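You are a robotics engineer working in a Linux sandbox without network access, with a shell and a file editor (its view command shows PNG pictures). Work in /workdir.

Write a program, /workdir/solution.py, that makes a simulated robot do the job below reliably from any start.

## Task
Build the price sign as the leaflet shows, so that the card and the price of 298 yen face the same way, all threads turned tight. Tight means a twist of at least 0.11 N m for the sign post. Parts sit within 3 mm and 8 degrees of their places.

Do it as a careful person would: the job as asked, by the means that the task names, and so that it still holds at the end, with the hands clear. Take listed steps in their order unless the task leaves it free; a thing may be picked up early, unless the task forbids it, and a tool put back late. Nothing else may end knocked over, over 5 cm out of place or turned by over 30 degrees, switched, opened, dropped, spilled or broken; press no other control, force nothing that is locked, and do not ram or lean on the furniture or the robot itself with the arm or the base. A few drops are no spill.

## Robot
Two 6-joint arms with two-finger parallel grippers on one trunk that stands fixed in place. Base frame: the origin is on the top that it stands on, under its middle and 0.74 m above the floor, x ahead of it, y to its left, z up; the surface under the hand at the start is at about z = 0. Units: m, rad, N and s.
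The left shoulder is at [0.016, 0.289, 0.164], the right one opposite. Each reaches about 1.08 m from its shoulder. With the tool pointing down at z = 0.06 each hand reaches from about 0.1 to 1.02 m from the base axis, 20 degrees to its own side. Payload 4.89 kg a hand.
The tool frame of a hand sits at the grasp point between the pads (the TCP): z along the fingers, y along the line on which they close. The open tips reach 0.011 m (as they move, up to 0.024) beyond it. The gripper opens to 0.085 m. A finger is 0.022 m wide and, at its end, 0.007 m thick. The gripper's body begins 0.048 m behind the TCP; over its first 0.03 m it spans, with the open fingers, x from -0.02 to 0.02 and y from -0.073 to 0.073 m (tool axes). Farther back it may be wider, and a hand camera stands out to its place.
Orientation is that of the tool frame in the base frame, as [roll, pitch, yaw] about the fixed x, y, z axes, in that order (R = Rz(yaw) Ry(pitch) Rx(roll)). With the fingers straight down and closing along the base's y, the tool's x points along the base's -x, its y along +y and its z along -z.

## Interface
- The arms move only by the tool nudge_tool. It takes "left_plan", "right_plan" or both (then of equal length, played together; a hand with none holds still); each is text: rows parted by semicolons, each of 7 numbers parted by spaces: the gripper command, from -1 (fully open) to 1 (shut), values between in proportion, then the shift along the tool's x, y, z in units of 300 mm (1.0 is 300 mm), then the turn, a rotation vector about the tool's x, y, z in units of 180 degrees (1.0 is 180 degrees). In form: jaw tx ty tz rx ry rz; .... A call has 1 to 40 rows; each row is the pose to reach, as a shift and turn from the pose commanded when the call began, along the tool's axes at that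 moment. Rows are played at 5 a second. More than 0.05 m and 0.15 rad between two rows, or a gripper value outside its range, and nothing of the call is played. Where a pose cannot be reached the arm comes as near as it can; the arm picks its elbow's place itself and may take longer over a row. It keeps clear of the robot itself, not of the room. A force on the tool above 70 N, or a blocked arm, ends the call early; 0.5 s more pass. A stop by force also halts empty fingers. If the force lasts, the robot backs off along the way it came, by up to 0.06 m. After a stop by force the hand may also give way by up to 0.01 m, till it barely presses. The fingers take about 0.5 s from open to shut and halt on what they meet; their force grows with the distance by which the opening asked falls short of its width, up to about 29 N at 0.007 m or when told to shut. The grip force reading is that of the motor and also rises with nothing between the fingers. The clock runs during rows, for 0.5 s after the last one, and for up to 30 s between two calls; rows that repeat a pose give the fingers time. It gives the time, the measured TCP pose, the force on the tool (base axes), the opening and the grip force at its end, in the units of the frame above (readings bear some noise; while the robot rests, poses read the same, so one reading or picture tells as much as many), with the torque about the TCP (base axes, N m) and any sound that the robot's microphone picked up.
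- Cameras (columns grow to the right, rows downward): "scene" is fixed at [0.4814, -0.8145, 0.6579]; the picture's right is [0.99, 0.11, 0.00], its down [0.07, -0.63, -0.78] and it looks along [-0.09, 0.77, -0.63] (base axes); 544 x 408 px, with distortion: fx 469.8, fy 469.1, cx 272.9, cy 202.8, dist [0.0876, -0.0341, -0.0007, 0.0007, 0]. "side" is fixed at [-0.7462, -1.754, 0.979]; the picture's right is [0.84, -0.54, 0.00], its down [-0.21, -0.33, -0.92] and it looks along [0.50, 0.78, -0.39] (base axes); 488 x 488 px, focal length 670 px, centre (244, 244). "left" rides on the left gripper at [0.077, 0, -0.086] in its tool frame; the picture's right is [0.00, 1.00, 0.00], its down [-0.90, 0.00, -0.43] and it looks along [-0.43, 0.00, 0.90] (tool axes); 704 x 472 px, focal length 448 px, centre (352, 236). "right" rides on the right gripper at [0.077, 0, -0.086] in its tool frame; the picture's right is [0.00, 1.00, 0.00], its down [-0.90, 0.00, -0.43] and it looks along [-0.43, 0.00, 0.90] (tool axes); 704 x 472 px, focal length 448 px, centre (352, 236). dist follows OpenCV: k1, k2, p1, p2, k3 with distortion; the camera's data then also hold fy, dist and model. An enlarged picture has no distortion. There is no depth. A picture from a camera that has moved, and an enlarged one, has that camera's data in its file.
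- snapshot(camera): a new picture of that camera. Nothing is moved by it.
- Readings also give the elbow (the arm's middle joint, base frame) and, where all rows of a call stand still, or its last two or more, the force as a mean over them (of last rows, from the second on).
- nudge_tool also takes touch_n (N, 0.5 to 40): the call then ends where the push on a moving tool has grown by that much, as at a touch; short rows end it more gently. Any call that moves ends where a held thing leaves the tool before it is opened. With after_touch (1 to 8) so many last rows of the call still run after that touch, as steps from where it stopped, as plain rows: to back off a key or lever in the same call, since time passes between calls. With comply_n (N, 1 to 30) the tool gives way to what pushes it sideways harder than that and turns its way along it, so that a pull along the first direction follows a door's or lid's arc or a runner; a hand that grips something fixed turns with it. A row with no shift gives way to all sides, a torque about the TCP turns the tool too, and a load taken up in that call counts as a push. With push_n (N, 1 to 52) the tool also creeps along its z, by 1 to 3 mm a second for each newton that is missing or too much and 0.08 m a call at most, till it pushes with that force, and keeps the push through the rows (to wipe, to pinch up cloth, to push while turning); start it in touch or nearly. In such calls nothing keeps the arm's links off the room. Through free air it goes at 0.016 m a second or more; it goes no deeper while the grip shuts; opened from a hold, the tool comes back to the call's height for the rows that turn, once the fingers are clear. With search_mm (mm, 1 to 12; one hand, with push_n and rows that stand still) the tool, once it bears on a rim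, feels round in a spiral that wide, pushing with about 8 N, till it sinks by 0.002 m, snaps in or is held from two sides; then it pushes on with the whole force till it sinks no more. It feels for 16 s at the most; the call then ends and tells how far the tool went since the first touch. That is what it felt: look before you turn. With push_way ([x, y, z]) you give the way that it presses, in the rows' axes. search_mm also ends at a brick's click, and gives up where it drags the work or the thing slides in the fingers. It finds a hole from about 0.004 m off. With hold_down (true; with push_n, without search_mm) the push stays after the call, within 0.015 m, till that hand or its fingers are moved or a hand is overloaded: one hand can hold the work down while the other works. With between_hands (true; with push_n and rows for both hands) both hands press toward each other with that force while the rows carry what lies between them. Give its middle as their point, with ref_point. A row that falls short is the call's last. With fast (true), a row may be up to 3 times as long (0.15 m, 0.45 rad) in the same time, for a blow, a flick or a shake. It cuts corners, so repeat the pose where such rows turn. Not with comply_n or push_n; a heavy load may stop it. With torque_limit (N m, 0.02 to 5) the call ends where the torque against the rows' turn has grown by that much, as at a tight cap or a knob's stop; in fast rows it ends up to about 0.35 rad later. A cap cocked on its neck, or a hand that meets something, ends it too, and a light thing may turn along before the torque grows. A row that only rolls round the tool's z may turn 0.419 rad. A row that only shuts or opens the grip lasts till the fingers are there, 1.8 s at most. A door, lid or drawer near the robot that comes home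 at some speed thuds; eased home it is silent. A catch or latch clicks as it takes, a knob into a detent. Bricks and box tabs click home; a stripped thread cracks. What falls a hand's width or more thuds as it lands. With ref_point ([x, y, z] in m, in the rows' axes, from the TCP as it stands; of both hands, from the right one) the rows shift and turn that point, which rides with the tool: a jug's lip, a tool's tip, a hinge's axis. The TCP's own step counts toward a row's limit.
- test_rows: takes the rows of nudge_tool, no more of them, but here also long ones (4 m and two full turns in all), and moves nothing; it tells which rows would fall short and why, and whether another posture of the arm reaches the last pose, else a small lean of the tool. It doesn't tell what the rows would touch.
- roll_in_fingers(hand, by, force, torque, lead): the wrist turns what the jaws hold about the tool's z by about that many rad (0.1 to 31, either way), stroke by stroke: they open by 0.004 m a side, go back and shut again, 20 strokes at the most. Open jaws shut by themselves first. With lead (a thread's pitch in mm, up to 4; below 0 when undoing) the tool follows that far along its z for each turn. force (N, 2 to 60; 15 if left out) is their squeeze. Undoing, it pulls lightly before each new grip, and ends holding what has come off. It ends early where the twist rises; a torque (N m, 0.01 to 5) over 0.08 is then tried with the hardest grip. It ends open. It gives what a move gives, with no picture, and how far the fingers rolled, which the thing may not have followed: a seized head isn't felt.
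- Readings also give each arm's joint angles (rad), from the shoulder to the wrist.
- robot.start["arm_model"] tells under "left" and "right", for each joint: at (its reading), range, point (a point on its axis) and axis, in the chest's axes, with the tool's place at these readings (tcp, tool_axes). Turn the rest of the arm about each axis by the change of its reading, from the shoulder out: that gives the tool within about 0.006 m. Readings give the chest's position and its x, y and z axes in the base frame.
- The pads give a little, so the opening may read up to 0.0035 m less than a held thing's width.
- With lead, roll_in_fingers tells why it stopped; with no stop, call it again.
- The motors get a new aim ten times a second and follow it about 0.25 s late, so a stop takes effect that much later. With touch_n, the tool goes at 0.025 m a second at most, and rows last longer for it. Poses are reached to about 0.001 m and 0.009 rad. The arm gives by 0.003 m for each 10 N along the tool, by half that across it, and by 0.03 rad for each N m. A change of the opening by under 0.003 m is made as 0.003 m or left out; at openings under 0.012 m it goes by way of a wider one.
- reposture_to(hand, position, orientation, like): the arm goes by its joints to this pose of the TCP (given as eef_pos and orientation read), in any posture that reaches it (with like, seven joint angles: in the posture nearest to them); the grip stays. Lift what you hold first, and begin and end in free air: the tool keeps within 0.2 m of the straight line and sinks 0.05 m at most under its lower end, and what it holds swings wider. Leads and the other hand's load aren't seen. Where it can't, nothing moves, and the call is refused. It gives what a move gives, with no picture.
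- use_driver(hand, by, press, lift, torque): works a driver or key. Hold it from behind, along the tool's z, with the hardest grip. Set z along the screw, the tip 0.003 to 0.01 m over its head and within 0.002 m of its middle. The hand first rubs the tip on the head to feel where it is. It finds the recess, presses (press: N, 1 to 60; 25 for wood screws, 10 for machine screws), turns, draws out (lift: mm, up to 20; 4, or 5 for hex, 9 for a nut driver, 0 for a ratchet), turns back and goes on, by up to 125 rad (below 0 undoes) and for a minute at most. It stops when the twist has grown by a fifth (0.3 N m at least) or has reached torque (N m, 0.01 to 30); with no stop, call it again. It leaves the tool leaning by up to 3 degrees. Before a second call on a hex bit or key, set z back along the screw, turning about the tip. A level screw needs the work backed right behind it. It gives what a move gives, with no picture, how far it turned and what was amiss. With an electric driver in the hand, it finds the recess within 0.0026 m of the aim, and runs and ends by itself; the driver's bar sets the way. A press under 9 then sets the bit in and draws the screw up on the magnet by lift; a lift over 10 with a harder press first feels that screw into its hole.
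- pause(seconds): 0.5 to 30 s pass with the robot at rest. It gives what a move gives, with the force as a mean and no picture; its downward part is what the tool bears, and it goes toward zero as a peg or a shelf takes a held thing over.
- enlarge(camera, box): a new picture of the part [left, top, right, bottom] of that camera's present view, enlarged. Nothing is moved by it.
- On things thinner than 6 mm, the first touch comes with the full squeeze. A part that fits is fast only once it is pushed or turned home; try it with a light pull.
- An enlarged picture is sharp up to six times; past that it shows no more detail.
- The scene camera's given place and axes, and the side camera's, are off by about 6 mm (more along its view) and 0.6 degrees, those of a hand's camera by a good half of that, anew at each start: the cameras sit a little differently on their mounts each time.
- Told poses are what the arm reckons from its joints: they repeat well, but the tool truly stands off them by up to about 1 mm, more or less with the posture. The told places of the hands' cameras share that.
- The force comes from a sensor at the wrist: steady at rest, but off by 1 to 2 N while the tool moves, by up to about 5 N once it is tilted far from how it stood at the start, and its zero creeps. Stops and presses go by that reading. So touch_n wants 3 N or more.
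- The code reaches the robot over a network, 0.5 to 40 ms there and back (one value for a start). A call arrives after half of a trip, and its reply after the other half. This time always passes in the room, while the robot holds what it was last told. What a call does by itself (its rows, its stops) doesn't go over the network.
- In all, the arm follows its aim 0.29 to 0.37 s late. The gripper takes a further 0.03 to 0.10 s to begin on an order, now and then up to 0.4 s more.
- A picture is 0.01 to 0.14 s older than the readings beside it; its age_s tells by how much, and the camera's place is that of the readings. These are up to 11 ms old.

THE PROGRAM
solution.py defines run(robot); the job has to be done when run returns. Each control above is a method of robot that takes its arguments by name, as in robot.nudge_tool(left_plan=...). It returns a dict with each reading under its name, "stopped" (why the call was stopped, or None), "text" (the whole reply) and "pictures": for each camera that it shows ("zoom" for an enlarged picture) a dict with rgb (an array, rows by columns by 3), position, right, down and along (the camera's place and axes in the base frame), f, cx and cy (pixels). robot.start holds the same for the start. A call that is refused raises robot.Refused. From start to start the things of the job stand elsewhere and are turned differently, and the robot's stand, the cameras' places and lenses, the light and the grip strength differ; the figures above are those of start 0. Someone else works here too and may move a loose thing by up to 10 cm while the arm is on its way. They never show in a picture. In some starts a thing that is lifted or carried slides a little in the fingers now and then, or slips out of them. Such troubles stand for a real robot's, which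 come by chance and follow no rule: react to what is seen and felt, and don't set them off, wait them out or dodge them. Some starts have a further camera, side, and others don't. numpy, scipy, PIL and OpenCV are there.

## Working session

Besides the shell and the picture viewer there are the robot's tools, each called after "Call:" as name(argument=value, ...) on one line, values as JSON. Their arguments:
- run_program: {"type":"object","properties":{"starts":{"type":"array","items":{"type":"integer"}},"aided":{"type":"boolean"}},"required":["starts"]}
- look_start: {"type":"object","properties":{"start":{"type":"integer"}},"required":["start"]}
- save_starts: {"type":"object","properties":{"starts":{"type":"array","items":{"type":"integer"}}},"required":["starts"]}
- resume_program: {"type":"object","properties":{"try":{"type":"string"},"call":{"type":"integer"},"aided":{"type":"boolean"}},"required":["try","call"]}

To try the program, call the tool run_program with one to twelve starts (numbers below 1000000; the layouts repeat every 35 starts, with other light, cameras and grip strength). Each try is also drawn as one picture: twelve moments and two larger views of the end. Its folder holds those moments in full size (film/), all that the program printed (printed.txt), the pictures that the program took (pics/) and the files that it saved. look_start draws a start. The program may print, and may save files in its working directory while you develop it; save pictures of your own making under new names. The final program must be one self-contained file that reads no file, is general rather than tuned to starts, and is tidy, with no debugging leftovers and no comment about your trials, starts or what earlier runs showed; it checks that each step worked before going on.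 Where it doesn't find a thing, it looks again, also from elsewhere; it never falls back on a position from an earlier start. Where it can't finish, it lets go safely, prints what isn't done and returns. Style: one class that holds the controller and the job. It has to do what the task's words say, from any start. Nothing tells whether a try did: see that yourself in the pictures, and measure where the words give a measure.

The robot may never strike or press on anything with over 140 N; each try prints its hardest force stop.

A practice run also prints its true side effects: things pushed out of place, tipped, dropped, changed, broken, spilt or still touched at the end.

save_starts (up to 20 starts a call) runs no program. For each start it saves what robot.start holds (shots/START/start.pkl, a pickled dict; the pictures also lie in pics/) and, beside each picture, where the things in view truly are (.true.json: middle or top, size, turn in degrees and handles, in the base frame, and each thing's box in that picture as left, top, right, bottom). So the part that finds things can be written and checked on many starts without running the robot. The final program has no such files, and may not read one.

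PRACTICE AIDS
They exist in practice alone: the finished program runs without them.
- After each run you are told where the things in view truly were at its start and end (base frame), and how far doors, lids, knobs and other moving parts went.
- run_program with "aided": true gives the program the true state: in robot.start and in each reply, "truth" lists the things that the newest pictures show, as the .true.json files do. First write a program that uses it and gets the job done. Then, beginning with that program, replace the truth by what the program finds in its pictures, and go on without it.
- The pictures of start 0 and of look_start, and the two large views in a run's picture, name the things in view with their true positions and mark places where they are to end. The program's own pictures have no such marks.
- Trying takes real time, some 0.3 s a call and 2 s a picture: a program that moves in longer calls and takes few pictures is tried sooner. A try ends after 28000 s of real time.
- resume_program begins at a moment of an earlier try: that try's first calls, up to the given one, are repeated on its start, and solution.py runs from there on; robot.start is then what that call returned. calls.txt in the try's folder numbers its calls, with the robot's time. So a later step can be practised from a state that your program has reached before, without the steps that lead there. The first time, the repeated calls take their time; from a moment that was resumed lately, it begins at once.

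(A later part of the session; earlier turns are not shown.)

```bash
cd /workdir/dev; cat p3_plan.py
```

```text
    # ------------------------------------------------------------------ keeping clear

    @staticmethod
    def corners(kind, spacing=0.03):
        """Points all over the boxes that hold a part."""
        points = []
        for *middle, a, b, c, _ in SHAPES[kind]:
            spans = [np.linspace(-half, half, 2 + int(2 * half / spacing)) for half in (a, b, c)]
            points += [np.add(middle, point) for point in product(*spans)]
        return np.array(points)

    @staticmethod
    def distance_to(thing, points):
        """How far each point lies outside the thing."""
        solids = SHAPES[thing.kind]
        local = np.abs(((points - thing.pose[:3, 3]) @ thing.pose[:3, :3])[:, None] - solids[:, :3])
        out = local - solids[:, 3:6]
        to_drum = np.hypot(local[..., 0], local[..., 1]) - solids[:, 3]
        out[..., :2] = np.where(solids[:, 6:] > 0, np.stack([to_drum, np.full_like(to_drum, -1)], -1), out[..., :2])
        return (np.linalg.norm(np.maximum(out, 0), axis=2) + np.minimum(out.max(2), 0)).min(1)

    def room_gap(self, spheres, but=None):
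        """The least distance from the spheres to the things on the table."""
        gap = 1.0
        for thing in self.things:
            reach = np.linalg.norm(spheres[:, :3] - thing.pose[:3, 3], axis=1).min()
            if thing is not but and reach < (0.45 if thing.kind == "leaflet" else 0.25):
                spare = 0.012 if thing.kind == "leaflet" else 0.0
                gap = min(gap, (self.distance_to(thing, spheres[:, :3]) - spheres[:, 3]).min() - spare)
        return gap

    def work_gap(self, hand, tool, opening, other_tool, but):
        """The room to spare for a hand at work on a part; below 0, the pose will not do."""
        body = self.body_gap(hand, tool, opening, other_tool)
        if body < -0.03:
            return body
        spheres = np.vstack([self.hand_shape(tool, opening), self.arm_shape(hand, tool).far])
        height = spheres[:, 2] - spheres[:, 3]
        return min(body, self.room_gap(spheres, but) - 0.003, height.min() + 0.02, height[FINGER_BEADS:].min() - 0.008)

    def travel_gaps(self, hand, tool):
        """The room around the arm and its load: to the robot, to the things, and to the table."""
        part = self.held[hand]
        opening = part.pinch.width if part else max(self.opening(hand), (1 - self.jaw[hand]) / 2 * FULL_OPENING)
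        body = self.body_gap(hand, tool, opening)
        if body <= -1:
            return np.full(3, -1.0)
        arm = self.arm_shape(hand, tool)
        spheres = np.vstack([self.hand_shape(tool, opening), arm.far, arm.middle])
        if part:
            load = np.pad(moved(tool @ part.grip, self.corners(part.kind)), ((0, 0), (0, 1)))
            other = self.arm_shape(OTHER[hand], self.aim[OTHER[hand]])
            body = min(body, self.gap_between(load, np.vstack([TRUNK, arm.near, other.near])) - 0.015)
            spheres = np.vstack([spheres, load])
        return np.array([body, self.room_gap(spheres, part), (spheres[:, 2] - spheres[:, 3]).min()])

    def way_up(self, hand, pose, height, slack):
        """Key poses from this one to the height, first back or aside if the arm's own base or its reach calls for it."""
        floor = np.minimum(self.travel_gaps(hand, pose), (0, 0.015, 0)) - (slack, 0.003, 0.003)
        outward = unit((pose[:3, 3] - ARM_BASE * MIRROR[hand]) * [1, 1, 0])
        steps = [moved(turn(z=angle), outward * far) for far in (0.06, 0.14) for angle in (0, 0.7, -0.7, 1.4, -1.4, np.pi)]
        for step in [np.zeros(3), -0.06 * pose[:3, 2], *steps, *(step + 0.05 * UP for step in steps)]:
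            aside = shift(*step) @ pose
            keys = [pose, aside, self.at_height(aside, max(height, aside[2, 3]))]
            if self.travel_gaps(hand, keys[2])[0] > -0.035 and all(
                    (self.travel_gaps(hand, between) >= floor).all() for between in self.through(keys, 0.02)):
                return keys
        return None

    def through(self, keys, step):
        legs = [self.line(a, b, step) for a, b in zip(keys, keys[1:]) if not np.allclose(a, b, atol=1e-4)]
        return [pose for leg in legs for pose in leg]

    def route(self, hand, start, goal, slack):
        """Poses that rise, cross over clear of the robot and the things, and sink to the goal."""
        base, step = ARM_BASE * MIRROR[hand], 0.035 if self.held[hand] else 0.045
        spin = wrapped(heading(goal @ turn(z=np.pi / 2)) - heading(start @ turn(z=np.pi / 2)))
        for height in LEVELS:
            up, down = self.way_up(hand, start, height, slack), self.way_up(hand, goal, height, slack)
            if up is None or down is None:
                continue
            ends = np.minimum(self.travel_gaps(hand, up[-1]), self.travel_gaps(hand, down[-1]))
            floor = (max(min(ends[0], 0), -0.02) - slack, 0.05 - 2 * slack if self.held[hand] else 0.025, 0.11)
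            for pivot, extra in product((None, base, base - [0.15, 0, 0]), (0, -np.sign(spin) * 2 * np.pi)):
                across = self.line(up[-1], down[-1], step, spin + extra, pivot)
                if all((self.travel_gaps(hand, pose) >= floor).all() for pose in across):
                    return self.through(up, step) + across + self.through(down[::-1], step)
        return None

    def way_to(self, hand, goal):
        """Poses of a clear route, by way of a pose ahead of the arm if there is no direct one; None if there is none."""
        detours = [[]] + [[self.park_pose(hand, bearing)] for bearing in (0.9, 0.3, -0.4)]
        for slack in (0.003, 0.015):
            if all(any(self.way_up(hand, end, height, slack) for height in LEVELS) for end in (self.aim[hand], goal)):
                for stops in detours:
                    keys = [self.aim[hand], *stops, goal]
                    legs = [self.route(hand, a, b, slack) for a, b in zip(keys, keys[1:])]
                    if None not in legs:
                        return sum(legs, [])
        return None

    def way_within_reach(self, hand, goal):
        """The same for a goal that may lie where the arm does not get."""
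        return self.way_to(hand, goal) if self.travel_gaps(hand, goal)[0] > -0.008 else None

    def travel(self, hand, goal):
        poses = self.way_to(hand, goal)
        if poses is None:
            raise Trouble(f"the {hand} arm finds no way there")
        self.follow(hand, poses)

    @contextmanager
    def supposing(self, *parts):
        """Lets a plan change what is known of the hands and these parts, and takes it all back."""
        aim, held, states = dict(self.aim), dict(self.held), [dict(vars(part)) for part in parts]
        try:
            yield
        finally:
            self.aim, self.held = aim, held
            for part, state in zip(parts, states):
                vars(part).update(state)

    def suppose_parked(self, hand, bearing):
        """Goes on planning as if way had been made for the hand."""
        if self.body_gap(OTHER[hand], self.park_pose(OTHER[hand], bearing), FULL_OPENING) < 0.01:
            self.aim[hand] = self.park_pose(hand, 0.3)
        self.aim[OTHER[hand]] = self.park_pose(OTHER[hand], bearing)

    @staticmethod
    def park_pose(hand, bearing):
        place = (ARM_BASE * [1, 1, 0] + 0.42 * np.array([np.cos(bearing), np.sin(bearing), 1])) * MIRROR[hand]
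        return flat(*place, bearing * MIRROR[hand][1]) @ DOWN

    def best_park(self, hand, poses):
        """The nearest bearing at which the other arm leaves this one room at these poses."""
        gaps = [min(self.body_gap(hand, pose, 0, self.park_pose(OTHER[hand], bearing)) for pose in poses) for bearing in PARKS]
        return next(bearing for bearing, gap in zip(PARKS, gaps) if gap > min(0.04, max(gaps) - 0.002))

    def park(self, hand, bearing=PARKS[0]):
        if not np.allclose(self.aim[hand], self.park_pose(hand, bearing), atol=0.02):
            self.travel(hand, self.park_pose(hand, bearing))

    def make_way(self, hand, bearing):
        """Parks the other arm so that this one has room; this one draws back first if it is in the way of that."""
        if self.body_gap(OTHER[hand], self.park_pose(OTHER[hand], bearing), FULL_OPENING) < 0.01:
            self.travel(hand, self.park_pose(hand, 0.3))
        self.park(OTHER[hand], bearing)
        self.busy = hand

    # ------------------------------------------------------------------ choosing grips

    @staticmethod
    def stand_off(grasp):
        """The pose from which a part is looked at and approached."""
        return shift(z=0.03) @ grasp @ shift(z=-0.085)

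    def grasp_gap(self, way, part, other_tool):
        gap = 1.0
        for pose in (way.tool, shift(z=0.03) @ way.tool, self.stand_off(way.tool)):
            gap = min(gap, self.work_gap(way.hand, pose, way.pinch.opening, other_tool, part))
            if gap < -0.03 or gap < 0 and self.room_gap(self.hand_shape(pose, way.pinch.opening), part) < 0:
                return -1.0
        return gap

    def placing(self, hand, part, hold, goal, turns, other_tool=None):
        """The turn of the goal that suits a part that is held like this best, and the room to spare with it."""
        opening = min(hold.pinch.width + 0.014, hold.pinch.opening)

        def rating(angle):
            tool = goal @ turn(z=angle) @ inverse(hold.grip)
            if tool[2, 2] > -0.4:
                return -1.0, angle, -1.0
            gap = min(self.work_gap(hand, shift(z=rise) @ tool, opening, other_tool, part) for rise in (0, 0.04, 0.12))
            roll = abs(self.arm_shape(hand, tool).roll) if gap > -0.03 else np.pi
            return min(gap, 0.012) - 0.001 * roll, angle, gap
        return max(map(rating, turns))[1:]

    def finger_tips(self, tool, opening):
        return moved(tool, list(product((-0.011, 0.011), (-opening / 2, opening / 2), [self.tip_reach(opening)])))

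    def within(self, part, tool, width):
        """The tool's pose in the part, drawn back till the finger tips pass neither its underside nor the side it lies on;
        a fallen rail is held by its upper half, so that it can be tipped over."""
        outline, up = self.corners(part.kind), part.pose[2, :3]
        side = np.argmax(np.abs(up))
        under = 0.0005 if part.kind == "tile" else 0.0125 if part.kind in RAILS and not stands(part.pose) else 0.002
        for axis, spare in ((UP, 0.002), (np.eye(3)[side] * np.sign(up[side]), under)):
            tool = shift(*axis * max((outline @ axis).min() + spare - (self.finger_tips(tool, width) @ axis).min(), 0)) @ tool
        return tool

    def grasps(self, part):
        """The ways to take a part, the plainest first."""
        ways, is_standing = [], stands(part.pose)
        for rank, hold in enumerate(PINCHES[part.kind][:1 if is_standing else None]):
            yaws = ROUND if part.kind in ROUND_KINDS and is_standing else (0, np.pi)
            for place, yaw, tilt in product(hold.places, yaws, TILTS if is_standing else ALL_TILTS):
                in_part = hold.frame @ shift(place) @ turn(z=yaw) @ turn(y=tilt) @ DOWN @ shift(z=-PINCH_DEPTH)
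                if (part.pose @ in_part)[2, 2] > -0.4 or abs((part.pose @ in_part)[2, 1]) > 0.6:
                    continue
                drawn_back = self.within(part, in_part, hold.width)
                tool, palm = part.pose @ drawn_back, self.hand_shape(part.pose @ drawn_back, hold.width)[-6:]
                bite = -self.distance_to(part, moved(tool, [(x, 0, self.tip_reach(hold.width) - 0.002) for x in (-0.009, 0, 0.009)]))
                misses = sum(np.allclose(tool, miss, atol=0.3) and apart(tool, miss) < 0.03 for miss in self.misses)
                if misses > 1 or (self.distance_to(part, palm[:, :3]) < palm[:, 3] - 0.002).any() or not is_standing and (
                        bite.max() < -0.001 or self.finger_tips(tool, hold.opening)[:, 2].min() < -0.001
                        or part.kind == "post" and hold.mounts):
                    continue
                cost = np.arccos(-tool[2, 2].clip(-1, 1)) + 12 * abs(place) + 0.5 * misses
                if not is_standing:
                    can_stand, *can_lie = [(rest @ in_part)[2, 2] < -0.55 for rest in (np.eye(4), *LAID[part.kind])]
                    cost += 1.5 * (not can_stand) * (2 - any(can_lie)) + abs(tool[2, 1]) + 0.1 * rank
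                for hand in HANDS:
                    if arm := self.arm_shape(hand, tool):
                        ways.append(Record(hand=hand, tool=tool, grip=inverse(drawn_back), pinch=hold,
                                           mounts=hold.mounts and place == 0,
                                           cost=cost + 0.04 * abs(arm.roll) + 0.1 * (hand != self.busy)))
        return sorted(ways, key=lambda way: way.cost)

    def rated_grasps(self, part, goal):
        """The ways to take a part that leave room for the hand, the best first; direct ones also mount it."""
        waiting = []
        for way in self.grasps(part):
            while waiting and waiting[0].rating <= way.cost:
                yield waiting.pop(0)
            way.park = self.best_park(way.hand, [way.tool, self.stand_off(way.tool)])
            other_tool = self.park_pose(OTHER[way.hand], way.park)
            way.gap = self.grasp_gap(way, part, other_tool)
            if way.gap > -0.02:
                way.turn, room = self.placing(way.hand, part, way, goal, TURNS[part.kind], other_tool) if way.mounts else (0, -1)
                way.direct = room > 0
                way.rating = (way.cost + 0.7 * (not way.direct) + 0.08 * PARKS.index(way.park)
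                              + 30 * max(0.008 - way.gap, 0) + 400 * np.clip(-way.gap, 0, 0.01))
                waiting = sorted(waiting + [way], key=lambda other: other.rating)
        yield from waiting

    def choose_grasp(self, part, target, stops, tries, least_gap):
        """The best way to take the part that the arm can follow through to the target, with so many stopovers at most."""
        goal = self.pose_of(target)
        for way in islice(self.rated_grasps(part, goal), tries):
            if way.gap < least_gap or not (stops or way.direct):
                continue
            with self.supposing(part):
                hand = way.hand
                self.suppose_parked(hand, way.park)
                if self.way_to(hand, self.stand_off(way.tool)):
                    self.held[hand], self.aim[hand] = part, shift(z=0.03) @ way.tool
                    part.grip, part.pinch = way.grip, way.pinch
                    if (self.way_to(hand, self.lookout(hand, goal @ turn(z=way.turn), target.entry)) if way.direct
                            else stops == np.inf or self.stopover(hand, target, stops - 1)):
                        return way
        return None

    @staticmethod
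    def pose_of(place):
        return place.holder.pose @ place.seat if place.holder else place.seat

    def the(self, kind):
        return next(thing for thing in self.things if thing.kind == kind)

    def empty_slots(self, part, rests=(np.eye(4),)):
        """The places that hold a tile or the card, upright or in these poses, and are not taken."""
        rack = self.the(f"{part.kind} rack")
        slots = [Record(holder=rack, seat=shift(x, 0, 0.006), entry=0.014) for x in (RACK_SLOTS if part.kind == "tile" else [0])]
        slots += [Record(holder=self.sign, seat=shift(x, 0, 0.056), entry=0.016) for x in SLOTS if part.kind == "tile"]
        others = [other for other in self.things if other.kind == part.kind and other is not part]
        return [Record(**{**vars(slot), "seat": slot.seat @ turn(z=yaw) @ rest}) for slot, yaw, rest in product(slots, (0, np.pi), rests)
                if all(apart(other.pose, self.pose_of(slot)) > 0.02 for other in others)]

    def free_spots(self, hand, part, rests):
        """The places where the held part can be let go in one of these poses, with it or the finger tips on the table;
        the roomy and handy ones first."""
        rests = [shift(z=max(0.001 - self.finger_tips(rest @ inverse(part.grip), part.pinch.width)[:, 2].min(), 0)) @ rest
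                 for rest in rests if (rest @ inverse(part.grip))[2, 2] < -0.4]
        middle, base = self.corners(part.kind).mean(0), shift(*ARM_BASE * MIRROR[hand])
        spots = [flat(x, y, 0, yaw) @ shift(*-moved(rest, middle)[:2]) @ rest for rest in rests
                 for x, y, yaw in product(np.arange(0.16, 0.53, 0.04), np.arange(-0.4, 0.5, 0.04), ROUND[::3])]
        spots.sort(key=lambda spot: abs(apart(spot, base) - 0.42) + 0.5 * apart(spot, self.aim[hand]))
        outline = self.corners(part.kind)
        for least, most in ((0.04, np.inf), (0.02, 0.04)):
            for spot in spots:
                if least < self.room_gap(np.pad(moved(spot, outline), ((0, 0), (0, 1))), part) <= most:
                    yield Record(holder=None, seat=spot, entry=0.0)

    def stopover(self, hand, target, stops):
        """A place where the held part can be put down to be taken anew, standing or, with one more stop, lying; or None."""
        part = self.held[hand]
        choices = [(0, self.empty_slots(part) if part.kind in LEANING else self.free_spots(hand, part, [np.eye(4)]))]
        if part.kind in RAILS and part.grip[2, 2] > -0.4:
            choices, target = [(0, self.free_spots(hand, part, TIPPED[part.pinch.width]))], None
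        elif stops and part.kind == "card":
            choices.append((1, self.empty_slots(part, LAID["card"])))
        elif stops:
            choices.append((1, self.free_spots(hand, part, LAID[part.kind])))
        for stops, places in choices:
            roomy = (place for place in places
                     if self.placing(hand, part, part, self.pose_of(place), [0])[1] > (0 if place.holder else 0.008))
            for place in islice(roomy, 20):
                over = shift(z=place.entry + 0.05) @ self.pose_of(place) @ inverse(part.grip)
                with self.supposing(part):
                    self.held[hand], self.aim[hand] = None, over
                    part.pose = self.pose_of(place) if place.holder else resting(part.kind, place.seat)[0]
                    leads_on = target is None or self.choose_grasp(part, target, stops, 2 + stops, 0.003)
                if leads_on and self.way_to(hand, over):
                    return place
        return None
```

```bash
cd /workdir/dev; cat p4_see.py
```

```text
    # ------------------------------------------------------------------ pictures

    def picture(self, hand, window=None):
        """A new picture from the hand's camera, or an enlarged part of one."""
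        if window is None:
            data = self.robot.snapshot(camera=hand)["pictures"][hand]
        else:
            data = self.robot.enlarge(camera=hand, box=[int(value) for value in window])["pictures"]["zoom"]
        view = self.view_from(hand, self.tool(hand), self.tool(OTHER[hand]), self.opening(hand))
        view.rgb, view.f, view.centre = data["rgb"].astype(np.float32), data["f"], np.array([data["cx"], data["cy"]]) - 0.5
        return view

    def close_up(self, hand, points):
        """An enlarged picture of the points."""
        pixels = self.project(self.view_from(hand, self.tool(hand), self.tool(OTHER[hand]), 0), points)
        half = PICTURE_SIZE / 2 * np.clip((np.ptp(pixels, axis=0) / PICTURE_SIZE).max() * 1.15 + 0.03, 0.2, 1)
        middle = np.clip((pixels.min(0) + pixels.max(0)) / 2, half, PICTURE_SIZE - half)
        return self.picture(hand, [*(middle - half), *(middle + half)])

    def view_from(self, hand, tool, other_tool, opening):
        """The camera's data for this pose of the tool, with the parts of the robot that may stand in its way."""
        tip = self.tip_reach(opening)
        fingers = np.array([box(length, width, tip - back, tip - front, y=side * (opening / 2 + inner + width / 2))
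                            for length, inner, width, back, front in FINGER for side in (-1, 1)])
        own, other = self.arm_shape(hand, tool), self.arm_shape(OTHER[hand], other_tool)
        spheres = [TRUNK, self.hand_shape(other_tool, self.opening(OTHER[hand]))]
        spheres += ([own.near, own.middle] if own else []) + ([other.near, other.middle, other.far] if other else [])
        return Record(hand=hand, tool=tool, fingers=fingers, spheres=np.vstack(spheres), masks=None,
                      f=FOCAL_LENGTH, centre=PICTURE_SIZE / 2)

    def camera(self, view):
        return view.tool @ self.mounts[view.hand]

    def project(self, view, points):
        """Columns and rows at which the points show."""
        local = moved(inverse(self.camera(view)), points)
        return local[..., :2] / np.maximum(local[..., 2:], 1e-3) * view.f + view.centre

    def colours(self, view, pixels):
        """Red, green and blue at these pixels, with the camera's colour cast taken out."""
        where = np.moveaxis(pixels[..., ::-1], -1, 0)
        planes = [map_coordinates(view.rgb[..., i], where, order=1, mode="nearest") for i in range(3)]
        return np.stack(planes, -1) / self.greys[view.hand]

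    @staticmethod
    def tint(colours, name):
        """A measure that falls from a surface of this kind to what lies around it."""
        red, green, blue = np.moveaxis(colours, -1, 0)
        if name in ("red", "orange"):
            return (red - green) / (red + green + 0.15)
        if name in ("yellow", "wood"):
            return (green - blue) / (green + blue + 0.15)
        return np.sqrt((green + 2 * blue) / 3) if name == "bright" else -np.sqrt((2 * red + green) / 3)

    @staticmethod
    def entry(solids, origin, rays, shrink=0.0):
        """After what share of each ray it first enters one of the solids; infinite if it never does."""
        start, half, rays = origin - solids[:, :3], solids[:, 3:6] - shrink, rays[:, None] + 1e-12
        first, last = (-half * np.sign(rays) - start) / rays, (half * np.sign(rays) - start) / rays
        square, inner = (rays[..., :2] ** 2).sum(2), (rays[..., :2] * start[:, :2]).sum(2)
        rest = inner ** 2 - square * ((start[:, :2] ** 2).sum(1) - half[:, 0] ** 2)
        root, is_drum = np.sign(rest) * np.sqrt(np.abs(rest)), solids[:, 6] > 0
        first[:, is_drum, :2] = ((-inner - root) / square)[:, is_drum, None]
        last[:, is_drum, :2] = ((-inner + root) / square)[:, is_drum, None]
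        first, last = first.max(2), last.min(2)
        return np.where((first < last) & (last > 0), first, np.inf).min(1)

    def in_sight(self, view, points, things, merging=None):
        """Which points the picture shows; with merging, not those in front of a thing of that colour either."""
        eye, pixels = self.camera(view)[:3, 3], self.project(view, points)
        rays = points - eye
        seen = ((pixels > 4) & (pixels < PICTURE_SIZE - 5)).all(1)
        seen &= self.entry(view.fingers, self.mounts[view.hand][:3, 3], rays @ view.tool[:3, :3]) > 1
        centres = view.spheres[:, :3] - eye
        shares = np.clip(rays @ centres.T / (rays ** 2).sum(1)[:, None], 0, 1)
        squares = (centres ** 2).sum(1) - shares * (2 * rays @ centres.T - shares * (rays ** 2).sum(1)[:, None])
        seen &= (squares > (view.spheres[:, 3] + 0.004) ** 2).all(1)
        for thing in things:
            share = self.entry(SHAPES[thing.kind], moved(inverse(thing.pose), eye), rays @ thing.pose[:3, :3], 0.0004)
            seen &= np.isinf(share) if merging and BODY.get(thing.kind) == merging else share > 1
        return seen

    # ------------------------------------------------------------------ fitting models to edges

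    @staticmethod
    def outline(corners, pixels):
        """Points on the outline of a convex piece whose corners show at these pixels, and the outline's way at each."""
        order = cv2.convexHull(pixels.astype(np.float32), returnPoints=False)[:, 0]
        points, ways = [], []
        for a, b in zip(corners[order], corners[np.roll(order, -1)]):
            length = np.linalg.norm(b - a)
            count = 1 if length < 0.003 else int(np.clip(length / 0.003, 4, 40))
            points.append(a + np.outer((np.arange(count) + 0.7) / (count + 0.4), b - a))
            ways.append(np.tile((b - a) / length, (count, 1)))
        return np.vstack(points), np.vstack(ways), pixels[order]

    def edges(self, view, kind, pose, things):
        """The edges of a thing that the picture should show, in the thing's frame, each group with its tint."""
        pieces, groups = looks(kind, pose), []
        outlines = [self.outline(corners, self.project(view, moved(pose, corners))) for *_, corners in pieces]
        hulls = [hull for (_, is_body, _), (*_, hull) in zip(pieces, outlines) if is_body]
        for (tint, is_body, _), (points, ways, own) in zip(pieces, outlines):
            places = moved(pose, points)
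            if is_body:
                seen, pixels = self.in_sight(view, places, things, tint), self.project(view, places)[:, None]
                for hull in hulls:
                    inward = unit(np.roll(hull, -1, 0) - hull)[:, ::-1] * [-1, 1]
                    seen &= hull is own or ((pixels - hull) * inward).sum(2).min(1) < 0.1
            else:
                seen = self.in_sight(view, places, things + [Record(kind=kind, pose=pose)] * (kind != "leaflet"))
            groups.append((tint, points[seen], ways[seen]))
        return groups

    def find_edges(self, view, pose, tint, points, ways, reach):
        """Across each edge, within reach: the pixel where the tint falls most, the edge's normal and that fall."""
        places = moved(pose, points)
        pixels = self.project(view, places)
        along = unit(self.project(view, moved(pose, points + 1e-4 * ways)) - pixels)
        normals = along[:, ::-1] * [1, -1]
        width = float(np.clip(reach * view.f / np.linalg.norm(places - self.camera(view)[:3, 3], axis=1).mean(), 1.5, 60))
        steps = np.arange(-int(width * 2) - 8, int(width * 2) + 9) / 2
        grid = pixels[:, None, None] + steps[:, None, None] * normals[:, None, None] + np.arange(-1, 2)[:, None] * along[:, None, None]
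        colours = self.colours(view, grid).mean(2)
        either_way = tint in ("any", "shiny")
        profile = np.sqrt(colours) if either_way else self.tint(colours, tint)
        fall = -gaussian_filter1d(profile, 1.6, axis=1, order=1)[:, 7:-7] * 6
        fall = np.abs(fall).mean(2) if either_way else fall
        steps, rows = steps[7:-7], np.arange(len(points))
        peaks = (fall[:, 1:-1] >= fall[:, :-2]) & (fall[:, 1:-1] > fall[:, 2:])
        best = (np.minimum(fall[:, 1:-1], 0.25 + 0.2 * fall[:, 1:-1]) * peaks * (1 - 0.5 * (steps[1:-1] / width) ** 2)).argmax(1) + 1
        before, at, after = fall[rows, best - 1], fall[rows, best], fall[rows, best + 1]
        offsets = steps[best] + np.clip(0.25 * (before - after) / np.minimum(before - 2 * at + after, -1e-9), -0.25, 0.25)
        return pixels + offsets[:, None] * normals, normals, np.maximum(at, 0) * peaks[rows, best - 1], width

    def fit(self, views, edges_in, pose, freedom, reach, frame=np.eye(4)):
        """Moves a model till its edges lie on those of the pictures.

        freedom: how far it may be off along and about the axes of a frame in it. Gives the pose, the share
        of the edges that were found there, that of the first piece's worst side, their number, and how uncertain each
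        of the six values remains.
        """
        freedom, values, start = np.array(freedom, float), np.zeros(6), pose

        def posed(values):
            return start @ frame @ shift(*values[:3] * freedom[:3]) @ turn(*values[3:] * freedom[3:]) @ inverse(frame)
        for reach in np.geomspace(reach, 0.0008, 2 + int(np.log2(reach / 0.0008) * 1.3)).tolist() + [0.0008]:
            pose = posed(values)
            sets = [(view, points, *self.find_edges(view, pose, tint, points, ways, reach), piece, tint not in ("any", "dim"))
                    for view in views for piece, (tint, points, ways) in enumerate(edges_in(view, pose)) if len(points)]
            if not sets:
                return Record(pose=start, share=0.0, worst=0.0, count=0, doubt=freedom)
            falls = np.concatenate([entry[4] for entry in sets])
            widths, pieces, telling = np.vstack([np.tile(entry[5:], (len(entry[4]), 1)) for entry in sets]).T

            def misses(values):
                return np.concatenate([((self.project(view, moved(posed(values), points)) - found) * normals).sum(1)
                                       for view, points, found, normals, *_ in sets])
            miss = misses(values)
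            slopes = np.stack([(misses(values + 0.01 * axis) - miss) / 0.01 for axis in np.eye(6)], 1)
            change = np.zeros(6)
            for scale in (1, 0.6, 0.4, 0.25, 0.25):
                spread = np.maximum(scale * widths, 0.5)
                weights = np.clip(falls / FAINT - 0.5, 0, 1) / (1 + ((miss + slopes @ change) / spread) ** 2) ** 2 / spread
                stiffness = slopes.T @ (slopes * weights[:, None]) + np.eye(6)
                change = -np.linalg.solve(stiffness, slopes.T @ (weights * miss) + values)
            values, miss = values + change, miss + slopes @ change
        found = (falls > FAINT) & (np.abs(miss) < np.maximum(widths, 1.3))
        facing = np.concatenate([np.arctan2(*entry[3].T) for entry in sets])
        sides = (pieces * 4 + np.round(facing * 2 / np.pi) % 4).astype(int)
        sizes = np.bincount(sides)[sides]
        weights = telling * np.minimum(sizes, 6) / sizes
        worst = min((found[sides == side].mean() for side in range(4) if (sides == side).sum() > 9), default=1.0)
        return Record(pose=posed(values), share=weights @ found / max(weights.sum(), 1), worst=worst, count=telling.sum(),
                      doubt=np.sqrt(np.diag(np.linalg.inv(stiffness))) * freedom)

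    def standing_near(self, pose, but):
        return [thing for thing in self.things if thing is not but and apart(thing.pose, pose) < 0.4]

    def locate(self, views, kind, pose, freedom, reach, but=None, frame=np.eye(4)):
        """Fits a thing of this kind to the pictures, from about this pose."""
        near = self.standing_near(pose, but)
        return self.fit(views, lambda view, at: self.edges(view, kind, at, near), pose, freedom, reach, frame)

    def locate_on_table(self, views, kind, pose, play, reach, but=None, loose=0.0):
        """Fits a thing that may have slid or turned on what it rests on; a loose one may also lean otherwise."""
        spin = 0 if kind in ROUND_KINDS and stands(pose) else play * (10 if stands(pose) else 20)
        middle = inverse(pose) @ shift(*moved(pose, self.corners(kind).mean(0)))
        freedom = play, play, loose, loose * 40, loose * 40, spin
        fits = [self.locate(views, kind, pose, freedom, reach, but, middle)]
        if kind in ("post", "tube") and not stands(pose) and fits[0].share > 0.2:
            # The gleams along a lying metal part are easily taken for its edges.
            fits += [self.locate(views, kind, shift(*aside * pose[:3, 1]) @ fits[0].pose, freedom, 0.003, but, middle)
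                     for aside in (-0.006, -0.003, 0.003, 0.006)]
        return max(fits, key=lambda fit: fit.share)

    def locate_seated(self, views, part, pose):
        """Fits a part that sits on a holder at about this pose; one that leans in its slot is given upright, with its lean."""
        if part.kind not in (*LEANING, "flag"):
            return self.locate(views, part.kind, pose, (0.001, 0.001, 0.0015, 0.02, 0.015, 0.01), 0.004, part)
        slot = shift(z=-0.078 * (part.kind == "flag"))
        if part.kind == "card":
            slot = inverse(max(ON_EDGE, key=lambda rest: rest[2, :3] @ pose[2, :3]))
        freedom = 0.002, 0.0007, 0, 0.02, 0, 0.02
        fit = max((self.locate(views, part.kind, pose @ slot @ turn(x=lean) @ inverse(slot), freedom, 0.004, part, slot)
                   for lean in (0, 0.025, -0.025, 0.055, -0.055)), key=lambda fit: fit.share)
        fit.lean = rotation_vector(inverse(pose @ slot) @ fit.pose @ slot)[0]
        fit.pose = fit.pose @ slot @ turn(x=-fit.lean) @ inverse(slot)
        return fit

    def calibrate(self, hand, views):
        """Finds how the camera sits on the hand from its pictures of the fully open fingers."""
        greys = [view.rgb[(view.rgb.min(2) > 70) & (np.ptp(view.rgb, axis=2) < 0.25 * view.rgb.max(2))] for view in views]
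        self.greys[hand] = np.median(np.vstack(greys), axis=0)
        groups, shares = [], np.linspace(0, 1, 12)[:, None]
        for tint, *ends in FINGER_EDGES:
            for side, (a, b) in ((1, ends), (-1, ends[::-1])):
                a, b = np.multiply([a, b], [1e-3, side * 1e-3, 1e-3])
                groups.append((tint, a + shares * (b - a), np.tile(unit(b - a), (12, 1))))

        def edges_in(view, pose):
            shown = [np.abs(2 * self.project(view, moved(pose, points)) - PICTURE_SIZE) < PICTURE_SIZE - 12 for _, points, _ in groups]
            return [(tint, points[ok], ways[ok]) for (tint, points, ways), ok in zip(groups, np.all(shown, 2))]
        views = [Record(**{**vars(view), "tool": np.eye(4)}) for view in views]
        fits = []
        for guess in sorted(product((0, 0.0045, -0.0045, 0.009, -0.009), repeat=3), key=np.linalg.norm)[:57]:
            fits.append(self.fit(views, edges_in, shift(*guess), [0.004] * 3 + [0.008] * 3, 0.006))
            if fits[-1].share > 0.85:
                break
        result = max(fits, key=lambda fit: fit.share)
        if result.share > 0.6:
            self.mounts[hand] = inverse(result.pose) @ self.mounts[hand]
        return result.share > 0.6

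    def locate_with_load(self, views, holder, freedom, reach):
        """Fits a thing together with the parts that sit firmly on it."""
        members = [(holder, np.eye(4))] + [(part, part.seat) for part in self.things if part.holder is holder]

        def edges_in(view, pose):
            things = [Record(kind=part.kind, pose=pose @ seat) for part, seat in members]
            others = [thing for thing in self.standing_near(pose, holder) if thing.holder is not holder]
            return [(tint, moved(seat, points), ways @ seat[:3, :3].T) for thing, (_, seat) in zip(things, members)
                    if thing.kind not in (*LEANING, "flag")
                    for tint, points, ways in self.edges(view, thing.kind, thing.pose, others + [t for t in things if t is not thing])]
        return self.fit(views, edges_in, holder.pose, freedom, reach)
```

```bash
cd /workdir/dev; cat p4_find.py
```

```text
    # ------------------------------------------------------------------ finding things

    def shows(self, view, tint):
        """For each pixel of the picture, whether it has this colour."""
        if not view.masks:
            colours = cv2.GaussianBlur(view.rgb, (0, 0), 0.7) / self.greys[view.hand]
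            sparse = colours[::4, ::4]
            greys = sparse[(sparse.min(2) > 0.5) & (np.ptp(sparse, axis=2) < 0.08)]
            colours /= np.median(greys) if len(greys) else 1.0
            measures = np.dstack([self.tint(colours, "red"), self.tint(colours, "yellow"), colours.mean(2)])
            view.masks = {name: cv2.inRange(measures, *limits) for name, limits in COLOURS.items()}
        return view.masks[tint].astype(np.float32) / 255

    def colour_map(self, views, tint, xs, ys, height, things):
        """For each cell of a level grid, the share of the pictures in which it has this colour."""
        grid = np.stack([*np.meshgrid(xs, ys), np.full((len(ys), len(xs)), height)], -1)
        coarse, votes, voters = grid[2::4, 2::4], 0.01, 0.1
        for view in views:
            seen = self.in_sight(view, coarse.reshape(-1, 3), things, tint).reshape(coarse.shape[:2])
            seen = cv2.resize(seen.astype(np.float32), grid.shape[1::-1]) > 0.99
            pixels = self.project(view, grid).clip(-9, 999).astype(np.float32)
            votes = votes + seen * cv2.remap(self.shows(view, tint), pixels, None, cv2.INTER_LINEAR)
            voters = voters + seen
        return (votes / voters).astype(np.float32)

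    def candidates(self, views, kind, cue, rest, area, things):
        """Poses in the area at which a patch of colour has the shape of this piece of the thing, with their scores."""
        tint, _, first = cue
        middle = moved(rest, first).mean(0)
        pieces = [moved(rest, corners) - middle for name, is_body, corners in looks(kind, rest)
                  if name == tint and is_body or corners is first]
        pieces = [corners for corners in pieces if corners[:, 2].min() < 0.005]
        xs, ys = (np.arange(low, high, CELL) for low, high in zip(*area))
        colour = self.colour_map(views, tint, xs, ys, middle[2], things)
        radius = np.hypot(*np.vstack(pieces)[:, :2].T).max()
        size, count = int(radius / CELL) + 6, 1 if kind in ROUND_KINDS and stands(rest) else 12 + int(radius / 0.002)
        best, yaws = np.full(colour.shape, -1.0), np.zeros(colour.shape)
        for yaw in np.linspace(-np.pi, 0, count, endpoint=False):
            inside = np.zeros((2 * size + 1,) * 2, np.float32)
            for corners in pieces:
                cells = moved(turn(z=yaw), corners)[:, :2] / CELL + size
                cv2.fillConvexPoly(inside, cv2.convexHull(np.round(cells * 16).astype(np.int32)), 1.0, shift=4)
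            around = cv2.dilate(inside, np.ones((9, 9))) - cv2.dilate(inside, np.ones((3, 3)))
            score = cv2.filter2D(colour, -1, inside / inside.sum() - 1.3 * around / around.sum(), borderType=0)
            yaws[score > best], best = yaw, np.maximum(best, score)
        peaks = np.argwhere((best >= cv2.dilate(best, np.ones((11, 11)))) & (best > max(0.12, best.max() / 3)))
        for row, column in sorted(peaks, key=lambda cell: -best[tuple(cell)]):
            centre = np.array([[xs[column], ys[row], middle[2]]])
            if all(self.distance_to(thing, centre)[0] > 0.003 for thing in things):
                yield flat(*centre[0, :2], 0, yaws[row, column]) @ shift(*-middle[:2]) @ rest, best[row, column]

    def search(self, views, kind, rest, area, but, most):
        """The fits of those things of this kind in the area that are not known yet, the surest first."""
        known, found = [thing for thing in self.things if but is None or but not in (thing, thing.holder)], []
        cues = looks(kind, rest)[:2 if kind == "tube" else 1]
        for pose, score in chain(*(islice(self.candidates(views, kind, cue, rest, area, known), most) for cue in cues)):
            shown = [view for view in views if self.in_sight(view, moved(pose, cues[0][2]), []).any()]
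            fit = self.locate_on_table(shown, kind, pose, 0.008, 0.006 if kind in ROUND_KINDS else 0.012, but)
            fit.score, outline = score, moved(fit.pose, self.corners(kind))
            base = np.array([[*outline.mean(0)[:2], outline[:, 2].min() + 0.003]])
            is_free = not stands(rest) or all(self.distance_to(thing, base)[0] > 0 for thing in known)
            if fit.count > 20 and is_free and all(apart(fit.pose, other.pose) > 0.015 for other in found):
                found.append(fit)
        return sorted(found, key=lambda fit: -fit.share - fit.score / 2)

    # ------------------------------------------------------------------ looking about

    def vantages(self, hand, points, facing, before=(), but=None):
        """Rated poses of the tool from which the hand sees the points, unlike the views before; the best first."""
        options, middle = [], points.mean(0)
        for lean, azimuth, distance in product((0.1, 0.45, 0.75, 1.0), ROUND, (0.32, 0.42, 0.52)):
            ray = moved(turn(z=azimuth) @ turn(y=lean), UP)
            eye = middle + distance * ray
            tool = flat(*eye, azimuth + np.pi) @ turn(y=0.3 - lean) @ DOWN @ shift(*-CAMERA[:3, 3])
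            if self.body_gap(hand, tool, FULL_OPENING) < 0.015:
                continue
            arm = self.arm_shape(hand, tool)
            spheres = np.vstack([self.hand_shape(tool, FULL_OPENING), arm.far, arm.middle])
            if (spheres[:, 2] - spheres[:, 3]).min() > self.headroom and self.room_gap(spheres) > 0.04:
                view = self.view_from(hand, tool, self.aim[OTHER[hand]], FULL_OPENING)
                seen = self.in_sight(view, points, [thing for thing in self.things if thing is not but]).mean()
                is_stale = any(np.linalg.norm(self.camera(view)[:3, 3] - eye) < 0.12 for view in before)
                rating = 3 * seen + min(ray @ facing, 0.75) - distance - 0.1 * apart(tool, self.aim[hand]) - 0.6 * is_stale
                options.append(Record(rating=rating, hand=hand, tool=tool))
        return sorted(options, key=lambda option: -option.rating)

    def go_and_look(self, points, facing=UP, before=(), but=None):
        """Brings the better placed of the empty hands to where it sees the points, and tells which."""
        options = []
        for hand, bearing in product([hand for hand in HANDS if not self.held[hand]], PARKS[:2]):
            with self.supposing():
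                self.suppose_parked(hand, bearing)
                options += [(option.rating + 0.1 * (hand == self.busy) + 0.1 * bearing, hand, bearing, option.tool)
                            for option in self.vantages(hand, points, facing, before, but)[:4]]
        for _, hand, bearing, tool in sorted(options, key=lambda option: -option[0]):
            self.set_opening(hand, FULL_OPENING)
            with self.supposing():
                self.suppose_parked(hand, bearing)
                if not self.way_to(hand, tool):
                    continue
            self.make_way(hand, bearing)
            self.travel(hand, tool)
            return hand
        raise Trouble("no hand gets a view of the place")

    def more_views(self, views, near):
        """Adds views of the table, one at a time: of the places least seen so far, from that point outward."""
        spots = np.array([(x, y, 0.015) for x in np.arange(-0.13, 0.6, 0.03) for y in np.arange(-0.62, 0.6, 0.03)])
        bases = np.array([ARM_BASE, ARM_BASE * MIRROR["left"], (0, 0, 0)])
        free = np.linalg.norm((spots[:, None] - bases)[..., :2], axis=2).min(1) > 0.095
        spots = spots[np.all([free] + [self.distance_to(thing, spots) > 0.01 for thing in self.things], 0)]
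        cost = np.linalg.norm((spots - near)[:, :2], axis=1)
        for _ in range(10):
            seen = sum(self.in_sight(view, spots, self.things) * 1.0 for view in views)
            spot = spots[np.argmin(cost + 0.35 * seen)]
            patch = np.linalg.norm(spots - spot, axis=1) < 0.07
            cost[patch] += 0.2
            views.append(self.picture(self.go_and_look(spots[patch], UP, views)))
            yield

    def add(self, kind, pose, holder=None, entry=0.0):
        """Notes a thing; a part that comes on a holder has its home there."""
        seat = holder and inverse(holder.pose) @ pose
        home = holder and Record(holder=holder, seat=seat, entry=entry)
        self.things.append(Record(kind=kind, name=kind, pose=pose, holder=holder, seat=seat, home=home,
                                  grip=None, pinch=None, is_read=True))
        return self.things[-1]

    def place(self, thing, pose):
        """Notes where a thing is now, and with it what it holds."""
        thing.pose = pose
        for part in self.things:
            if part.holder is thing:
                part.pose = pose @ part.seat
        if thing.holder:
            thing.seat = inverse(thing.holder.pose) @ pose
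            if thing.home and thing.home.holder is thing.holder and stands(pose):
                thing.home.seat = thing.seat

    def look_down(self, hand):
        """Pictures of the hand's half of the table from above; they also tell how its camera sits."""
        views, fingers, side = [], [], MIRROR[hand][1]
        for x, y, yaw in SURVEY:
            self.travel(hand, flat(x, y * side, 0.52, yaw * side) @ turn(y=CAMERA_TILT) @ DOWN @ shift(*-CAMERA[:3, 3]))
            views.append(self.picture(hand))
            fingers += [self.picture(hand, window) for window in FINGER_WINDOWS if len(views) < 3]
        if not self.calibrate(hand, views + fingers):
            raise Trouble(f"the {hand} camera does not show its fingers as it should")
        self.park(hand)
        return views

    def on_pegs(self, views):
        """The fits of those posts on the peg block that are not known yet, the surest first."""
        seats = [self.the("peg block").pose @ shift(x, 0, 0.012) for x in PEGS]
        fits = [self.locate_on_table(views, "post", seat, 0.002, 0.004) for seat in seats
                if all(apart(seat, thing.pose) > 0.02 for thing in self.things if thing.kind == "post")]
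        return sorted((fit for fit in fits if fit.count > 20), key=lambda fit: -fit.share)

    def survey(self):
        """Finds everything on the table and reads the tiles and the card."""
        for hand in HANDS:
            self.go(hand, self.at_height(self.aim[hand], 0.4))
        self.park("left")
        views, found = self.look_down("right") + self.look_down("left"), {}
        for kind, count in STOCK.items():
            for _ in range(count):
                for _ in chain([None], self.more_views(views, np.array([0.3, 0, 0]))):
                    area = FAR_SIDE if kind == "leaflet" else TABLE
                    fits = self.on_pegs(views) if kind == "post" else self.search(views, kind, np.eye(4), area, None, 40)
                    if fits and fits[0].share > (0.4 if kind == "leaflet" else SURE):
                        break
                else:
                    raise Trouble(f"a {kind} is nowhere to be seen")
                found[kind] = self.add(kind, fits[0].pose, found["peg block"] if kind == "post" else None, 0.014)
        self.sign, self.headroom = found["foot"], 0.12
        tiles = [self.add("tile", found["tile rack"].pose @ shift(x, 0, 0.006), found["tile rack"], 0.014) for x in RACK_SLOTS]
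        self.read(tiles)
        self.read([self.add("card", found["card rack"].pose @ shift(z=0.006), found["card rack"], 0.014)])
        for tile, index in zip(tiles, linear_sum_assignment([-self.likeness(tile.print) for tile in tiles])[1]):
            tile.name = f"tile {MARKS[index]}"

    def read(self, parts):
        """Looks at flat parts that stand in a row, or at a part that has fallen, till it is known which way each faces."""
        unread, before = list(parts), []
        front, read_face = (UP, self.read_slots) if parts[0].kind in RAILS else ((0, -1, 0), self.read_print)
        for part in parts:
            part.is_read = False
        for _ in range(6):
            points = np.vstack([moved(part.pose, PRINTS[part.kind][::4, ::4].reshape(-1, 3)) for part in unread])
            before.append(self.close_up(self.go_and_look(points, unread[0].pose[:3, :3] @ front, before), points))
            unread = [part for part in unread if not read_face(before[-1], part)]
            if not unread:
                return
        raise Trouble(f"it cannot be seen which way the {parts[0].kind} faces")

    def read_slots(self, view, rail):
        """Turns the rail's pose over if the side taken for its top has no slots; tells whether the picture shows that side."""
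        fitted = Record(kind=rail.kind, pose=self.locate_on_table([view], rail.kind, rail.pose, 0.002, 0.004, rail).pose)
        top = moved(fitted.pose, PRINTS[rail.kind])
        seen = self.in_sight(view, top.reshape(-1, 3), self.standing_near(rail.pose, rail) + [fitted]).reshape(top.shape[:2]).all(0)
        rail.is_read = seen.sum() > 11
        if rail.is_read:
            rows = self.colours(view, self.project(view, top[:, seen]))[..., 0].mean(1)
            if rows[4:9].min() > 0.9 * min(rows[:3].max(), rows[-3:].max()):
                self.place(rail, rail.pose @ shift(z=0.022) @ turn(x=np.pi))
        return rail.is_read

    def read_print(self, view, part):
        """Notes the print on the face that the picture shows and turns the part's pose to match; tells whether that settles it."""
        fit = self.locate([view], part.kind, part.pose, (0.002, 0.001, 0.0005, 0.01, 0.005, 0.01), 0.003, part)
        face = moved(fit.pose, PRINTS[part.kind])
        if (self.in_sight(view, face.reshape(-1, 3), self.standing_near(part.pose, part)).mean() < 0.85
                or moved(inverse(part.pose), self.camera(view)[:3, 3])[1] > 0):
            return False
        colours = self.colours(view, self.project(view, face))
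        part.print = np.clip(3 - 4 * colours[..., 1] / np.percentile(colours[..., 1], 85), 0, 1)
        if part.print.mean() < 0.04:
            self.place(part, part.pose @ turn(z=np.pi))
            return part.pose[2, 1] > 0.3
        if part.kind == "card":
            # The golden croquettes are pictured left of the text.
            yellow, part.is_read = self.tint(colours, "yellow"), True
            is_upright = yellow[:, :9].mean() > yellow[:, -9:].mean()
        else:
            likeness = self.likeness(part.print)
            part.is_read = likeness.max() > 0.7 and part.name in ("tile", f"tile {MARKS[likeness.argmax()]}")
            is_upright = part.print[:12].mean() > 0.04 or likeness.max() > 0.5
        if not is_upright:
            self.place(part, self.upended(part))
        return part.is_read or not is_upright

    def upended(self, part):
        """The pose of a flat part with its top and bottom edges changed over."""
        return part.pose @ shift(z=self.corners(part.kind)[:, 2].max()) @ turn(y=np.pi)

    @staticmethod
    def likeness(face):
        """How well the print on a tile's face agrees with each of the marks."""
        sample = cv2.resize(face[2:30, 4:21].astype(np.float32), GLYPHS.shape[:0:-1], interpolation=cv2.INTER_AREA)
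        sample, *glyphs = (unit(pattern.ravel() - pattern.mean()) for pattern in (sample, *GLYPHS))
        return np.array(glyphs) @ sample

    def confirm(self, views, holder):
        """Tells whether the pictures show the holder and its load about where they were, and notes just where."""
        fit = self.locate_with_load(views, holder, (0.002, 0.002, 0, 0, 0, 0.02), 0.005)
        if fit.share > 0.5 and fit.worst > 0.3 and fit.doubt[:2].max() < 0.001:
            self.place(holder, fit.pose)
            return True
        return False

    def track(self, views, holder):
        """Tells whether the pictures show the holder, where it was or at a new place."""
        last = holder.pose
        if self.confirm(views, holder):
            return True
        for fit in self.search(views, holder.kind, np.eye(4), (last[:2, 3] - 0.28, last[:2, 3] + 0.28), holder, 14)[:3]:
            self.place(holder, fit.pose @ turn(z=np.pi * (fit.pose[:3, 0] @ last[:3, 0] < 0)))
            if self.confirm(views, holder):
                return True
        self.place(holder, last)
        return False

    def seek_holder(self, holder, views):
        for _ in chain([None], self.more_views(views, holder.pose[:3, 3].copy())):
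            if views and self.track(views, holder):
                return
        raise Trouble(f"the {holder.name} is nowhere to be seen")

    def oddness(self, thing, pose):
        """How much speaks against the thing resting at this pose: some if it would float, all if it would cut into something."""
        points = moved(pose, self.corners(thing.kind, 0.003))
        points = points[self.distance_to(Record(kind=thing.kind, pose=pose), points) < 0.0003]
        gaps = np.min([self.distance_to(other, points) for other in self.things if other is not thing], 0)
        least = min(gaps.min(), points[:, 2].min())
        return 1.0 if least < -0.003 or (gaps < -0.0015).mean() > 0.015 else 0.25 * (least > 0.003)

    def sightings(self, views, thing, places, radius):
        """Fits of a lost part: at these places, or near where it was, standing or fallen over; each with its holder."""
        for place in places:
            for rise in [0] if thing.kind in LEANING else np.arange(0, place.entry + 0.004, 0.008):
                fit = self.locate_seated(views, thing, shift(z=rise) @ self.pose_of(place))
                fit.holder, fit.rating = place.holder, fit.share + 0.05 - rise
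                yield fit
            for cocked in COCKED.get(thing.kind, ()):
                freedom = 0.004, 0.0007, 0.002, 0.03, 0.08, 0.02
                fit = self.locate(views, thing.kind, self.pose_of(place) @ cocked, freedom, 0.006, thing, shift(z=0.02))
                fit.holder, fit.rating = None, fit.share
                yield fit
        area = np.clip(thing.pose[:2, 3] + [[-radius], [radius]], *TABLE)
        rests = [np.eye(4)] * (thing.kind != "card") + [turn(z=yaw) @ rest for rest in FALLEN.get(thing.kind, ()) for yaw in (0, np.pi)]
        for rest, level in product(rests, (0, 0.011, 0.02)):
            for level_fit in self.search(views, thing.kind, shift(z=level) @ rest, area, thing, 4 if stands(rest) else 2):
                fits = [level_fit]
                if (not stands(rest) or thing.kind in RAILS) and len(views) > 1:
                    fits.append(self.locate_on_table(views, thing.kind, level_fit.pose, 0.005, 0.008, thing, 0.005))
                for fit in fits:
                    fit.holder, fit.rating = None, fit.share - 0.06 * (fit is not level_fit) + min(level_fit.score - 0.3, 0)
                    fit.rating -= self.oddness(thing, fit.pose)
                    yield fit

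    def seek(self, thing, places=()):
        """Finds a part that is not where it was thought to be, and makes sure of it from a second side."""
        views, checked = [], []
        places = [place for place in places if apart(self.pose_of(place), thing.pose) < 0.25]
        for holder in dict.fromkeys(place.holder for place in places):
            self.seek_holder(holder, views)
        explorer = self.more_views(views, thing.pose[:3, 3].copy())
        for _ in range(12):
            fits = [fit for fit in self.sightings(views, thing, places, 0.15 + 0.04 * len(views)) if fit.count > 25] if views else []
            fit = max(fits, key=lambda fit: fit.rating, default=None)
            if fit and fit.rating > 0.35:
                points = moved(fit.pose, self.corners(thing.kind))
                witnesses = sum(self.in_sight(view, points, self.standing_near(fit.pose, thing)).mean() > 0.5 for view in views)
                if fit.rating > SURE and witnesses > 1:
                    thing.holder = fit.holder
                    return self.place(thing, fit.pose)
                if sum(np.linalg.norm(points.mean(0) - spot) < 0.04 for spot in checked) < 2:
                    checked.append(points.mean(0))
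                    views.append(self.picture(self.go_and_look(points + 0.003 * UP, UP, views, thing)))
                    continue
            next(explorer, None)
        raise Trouble(f"the {thing.name} is nowhere to be seen")
```

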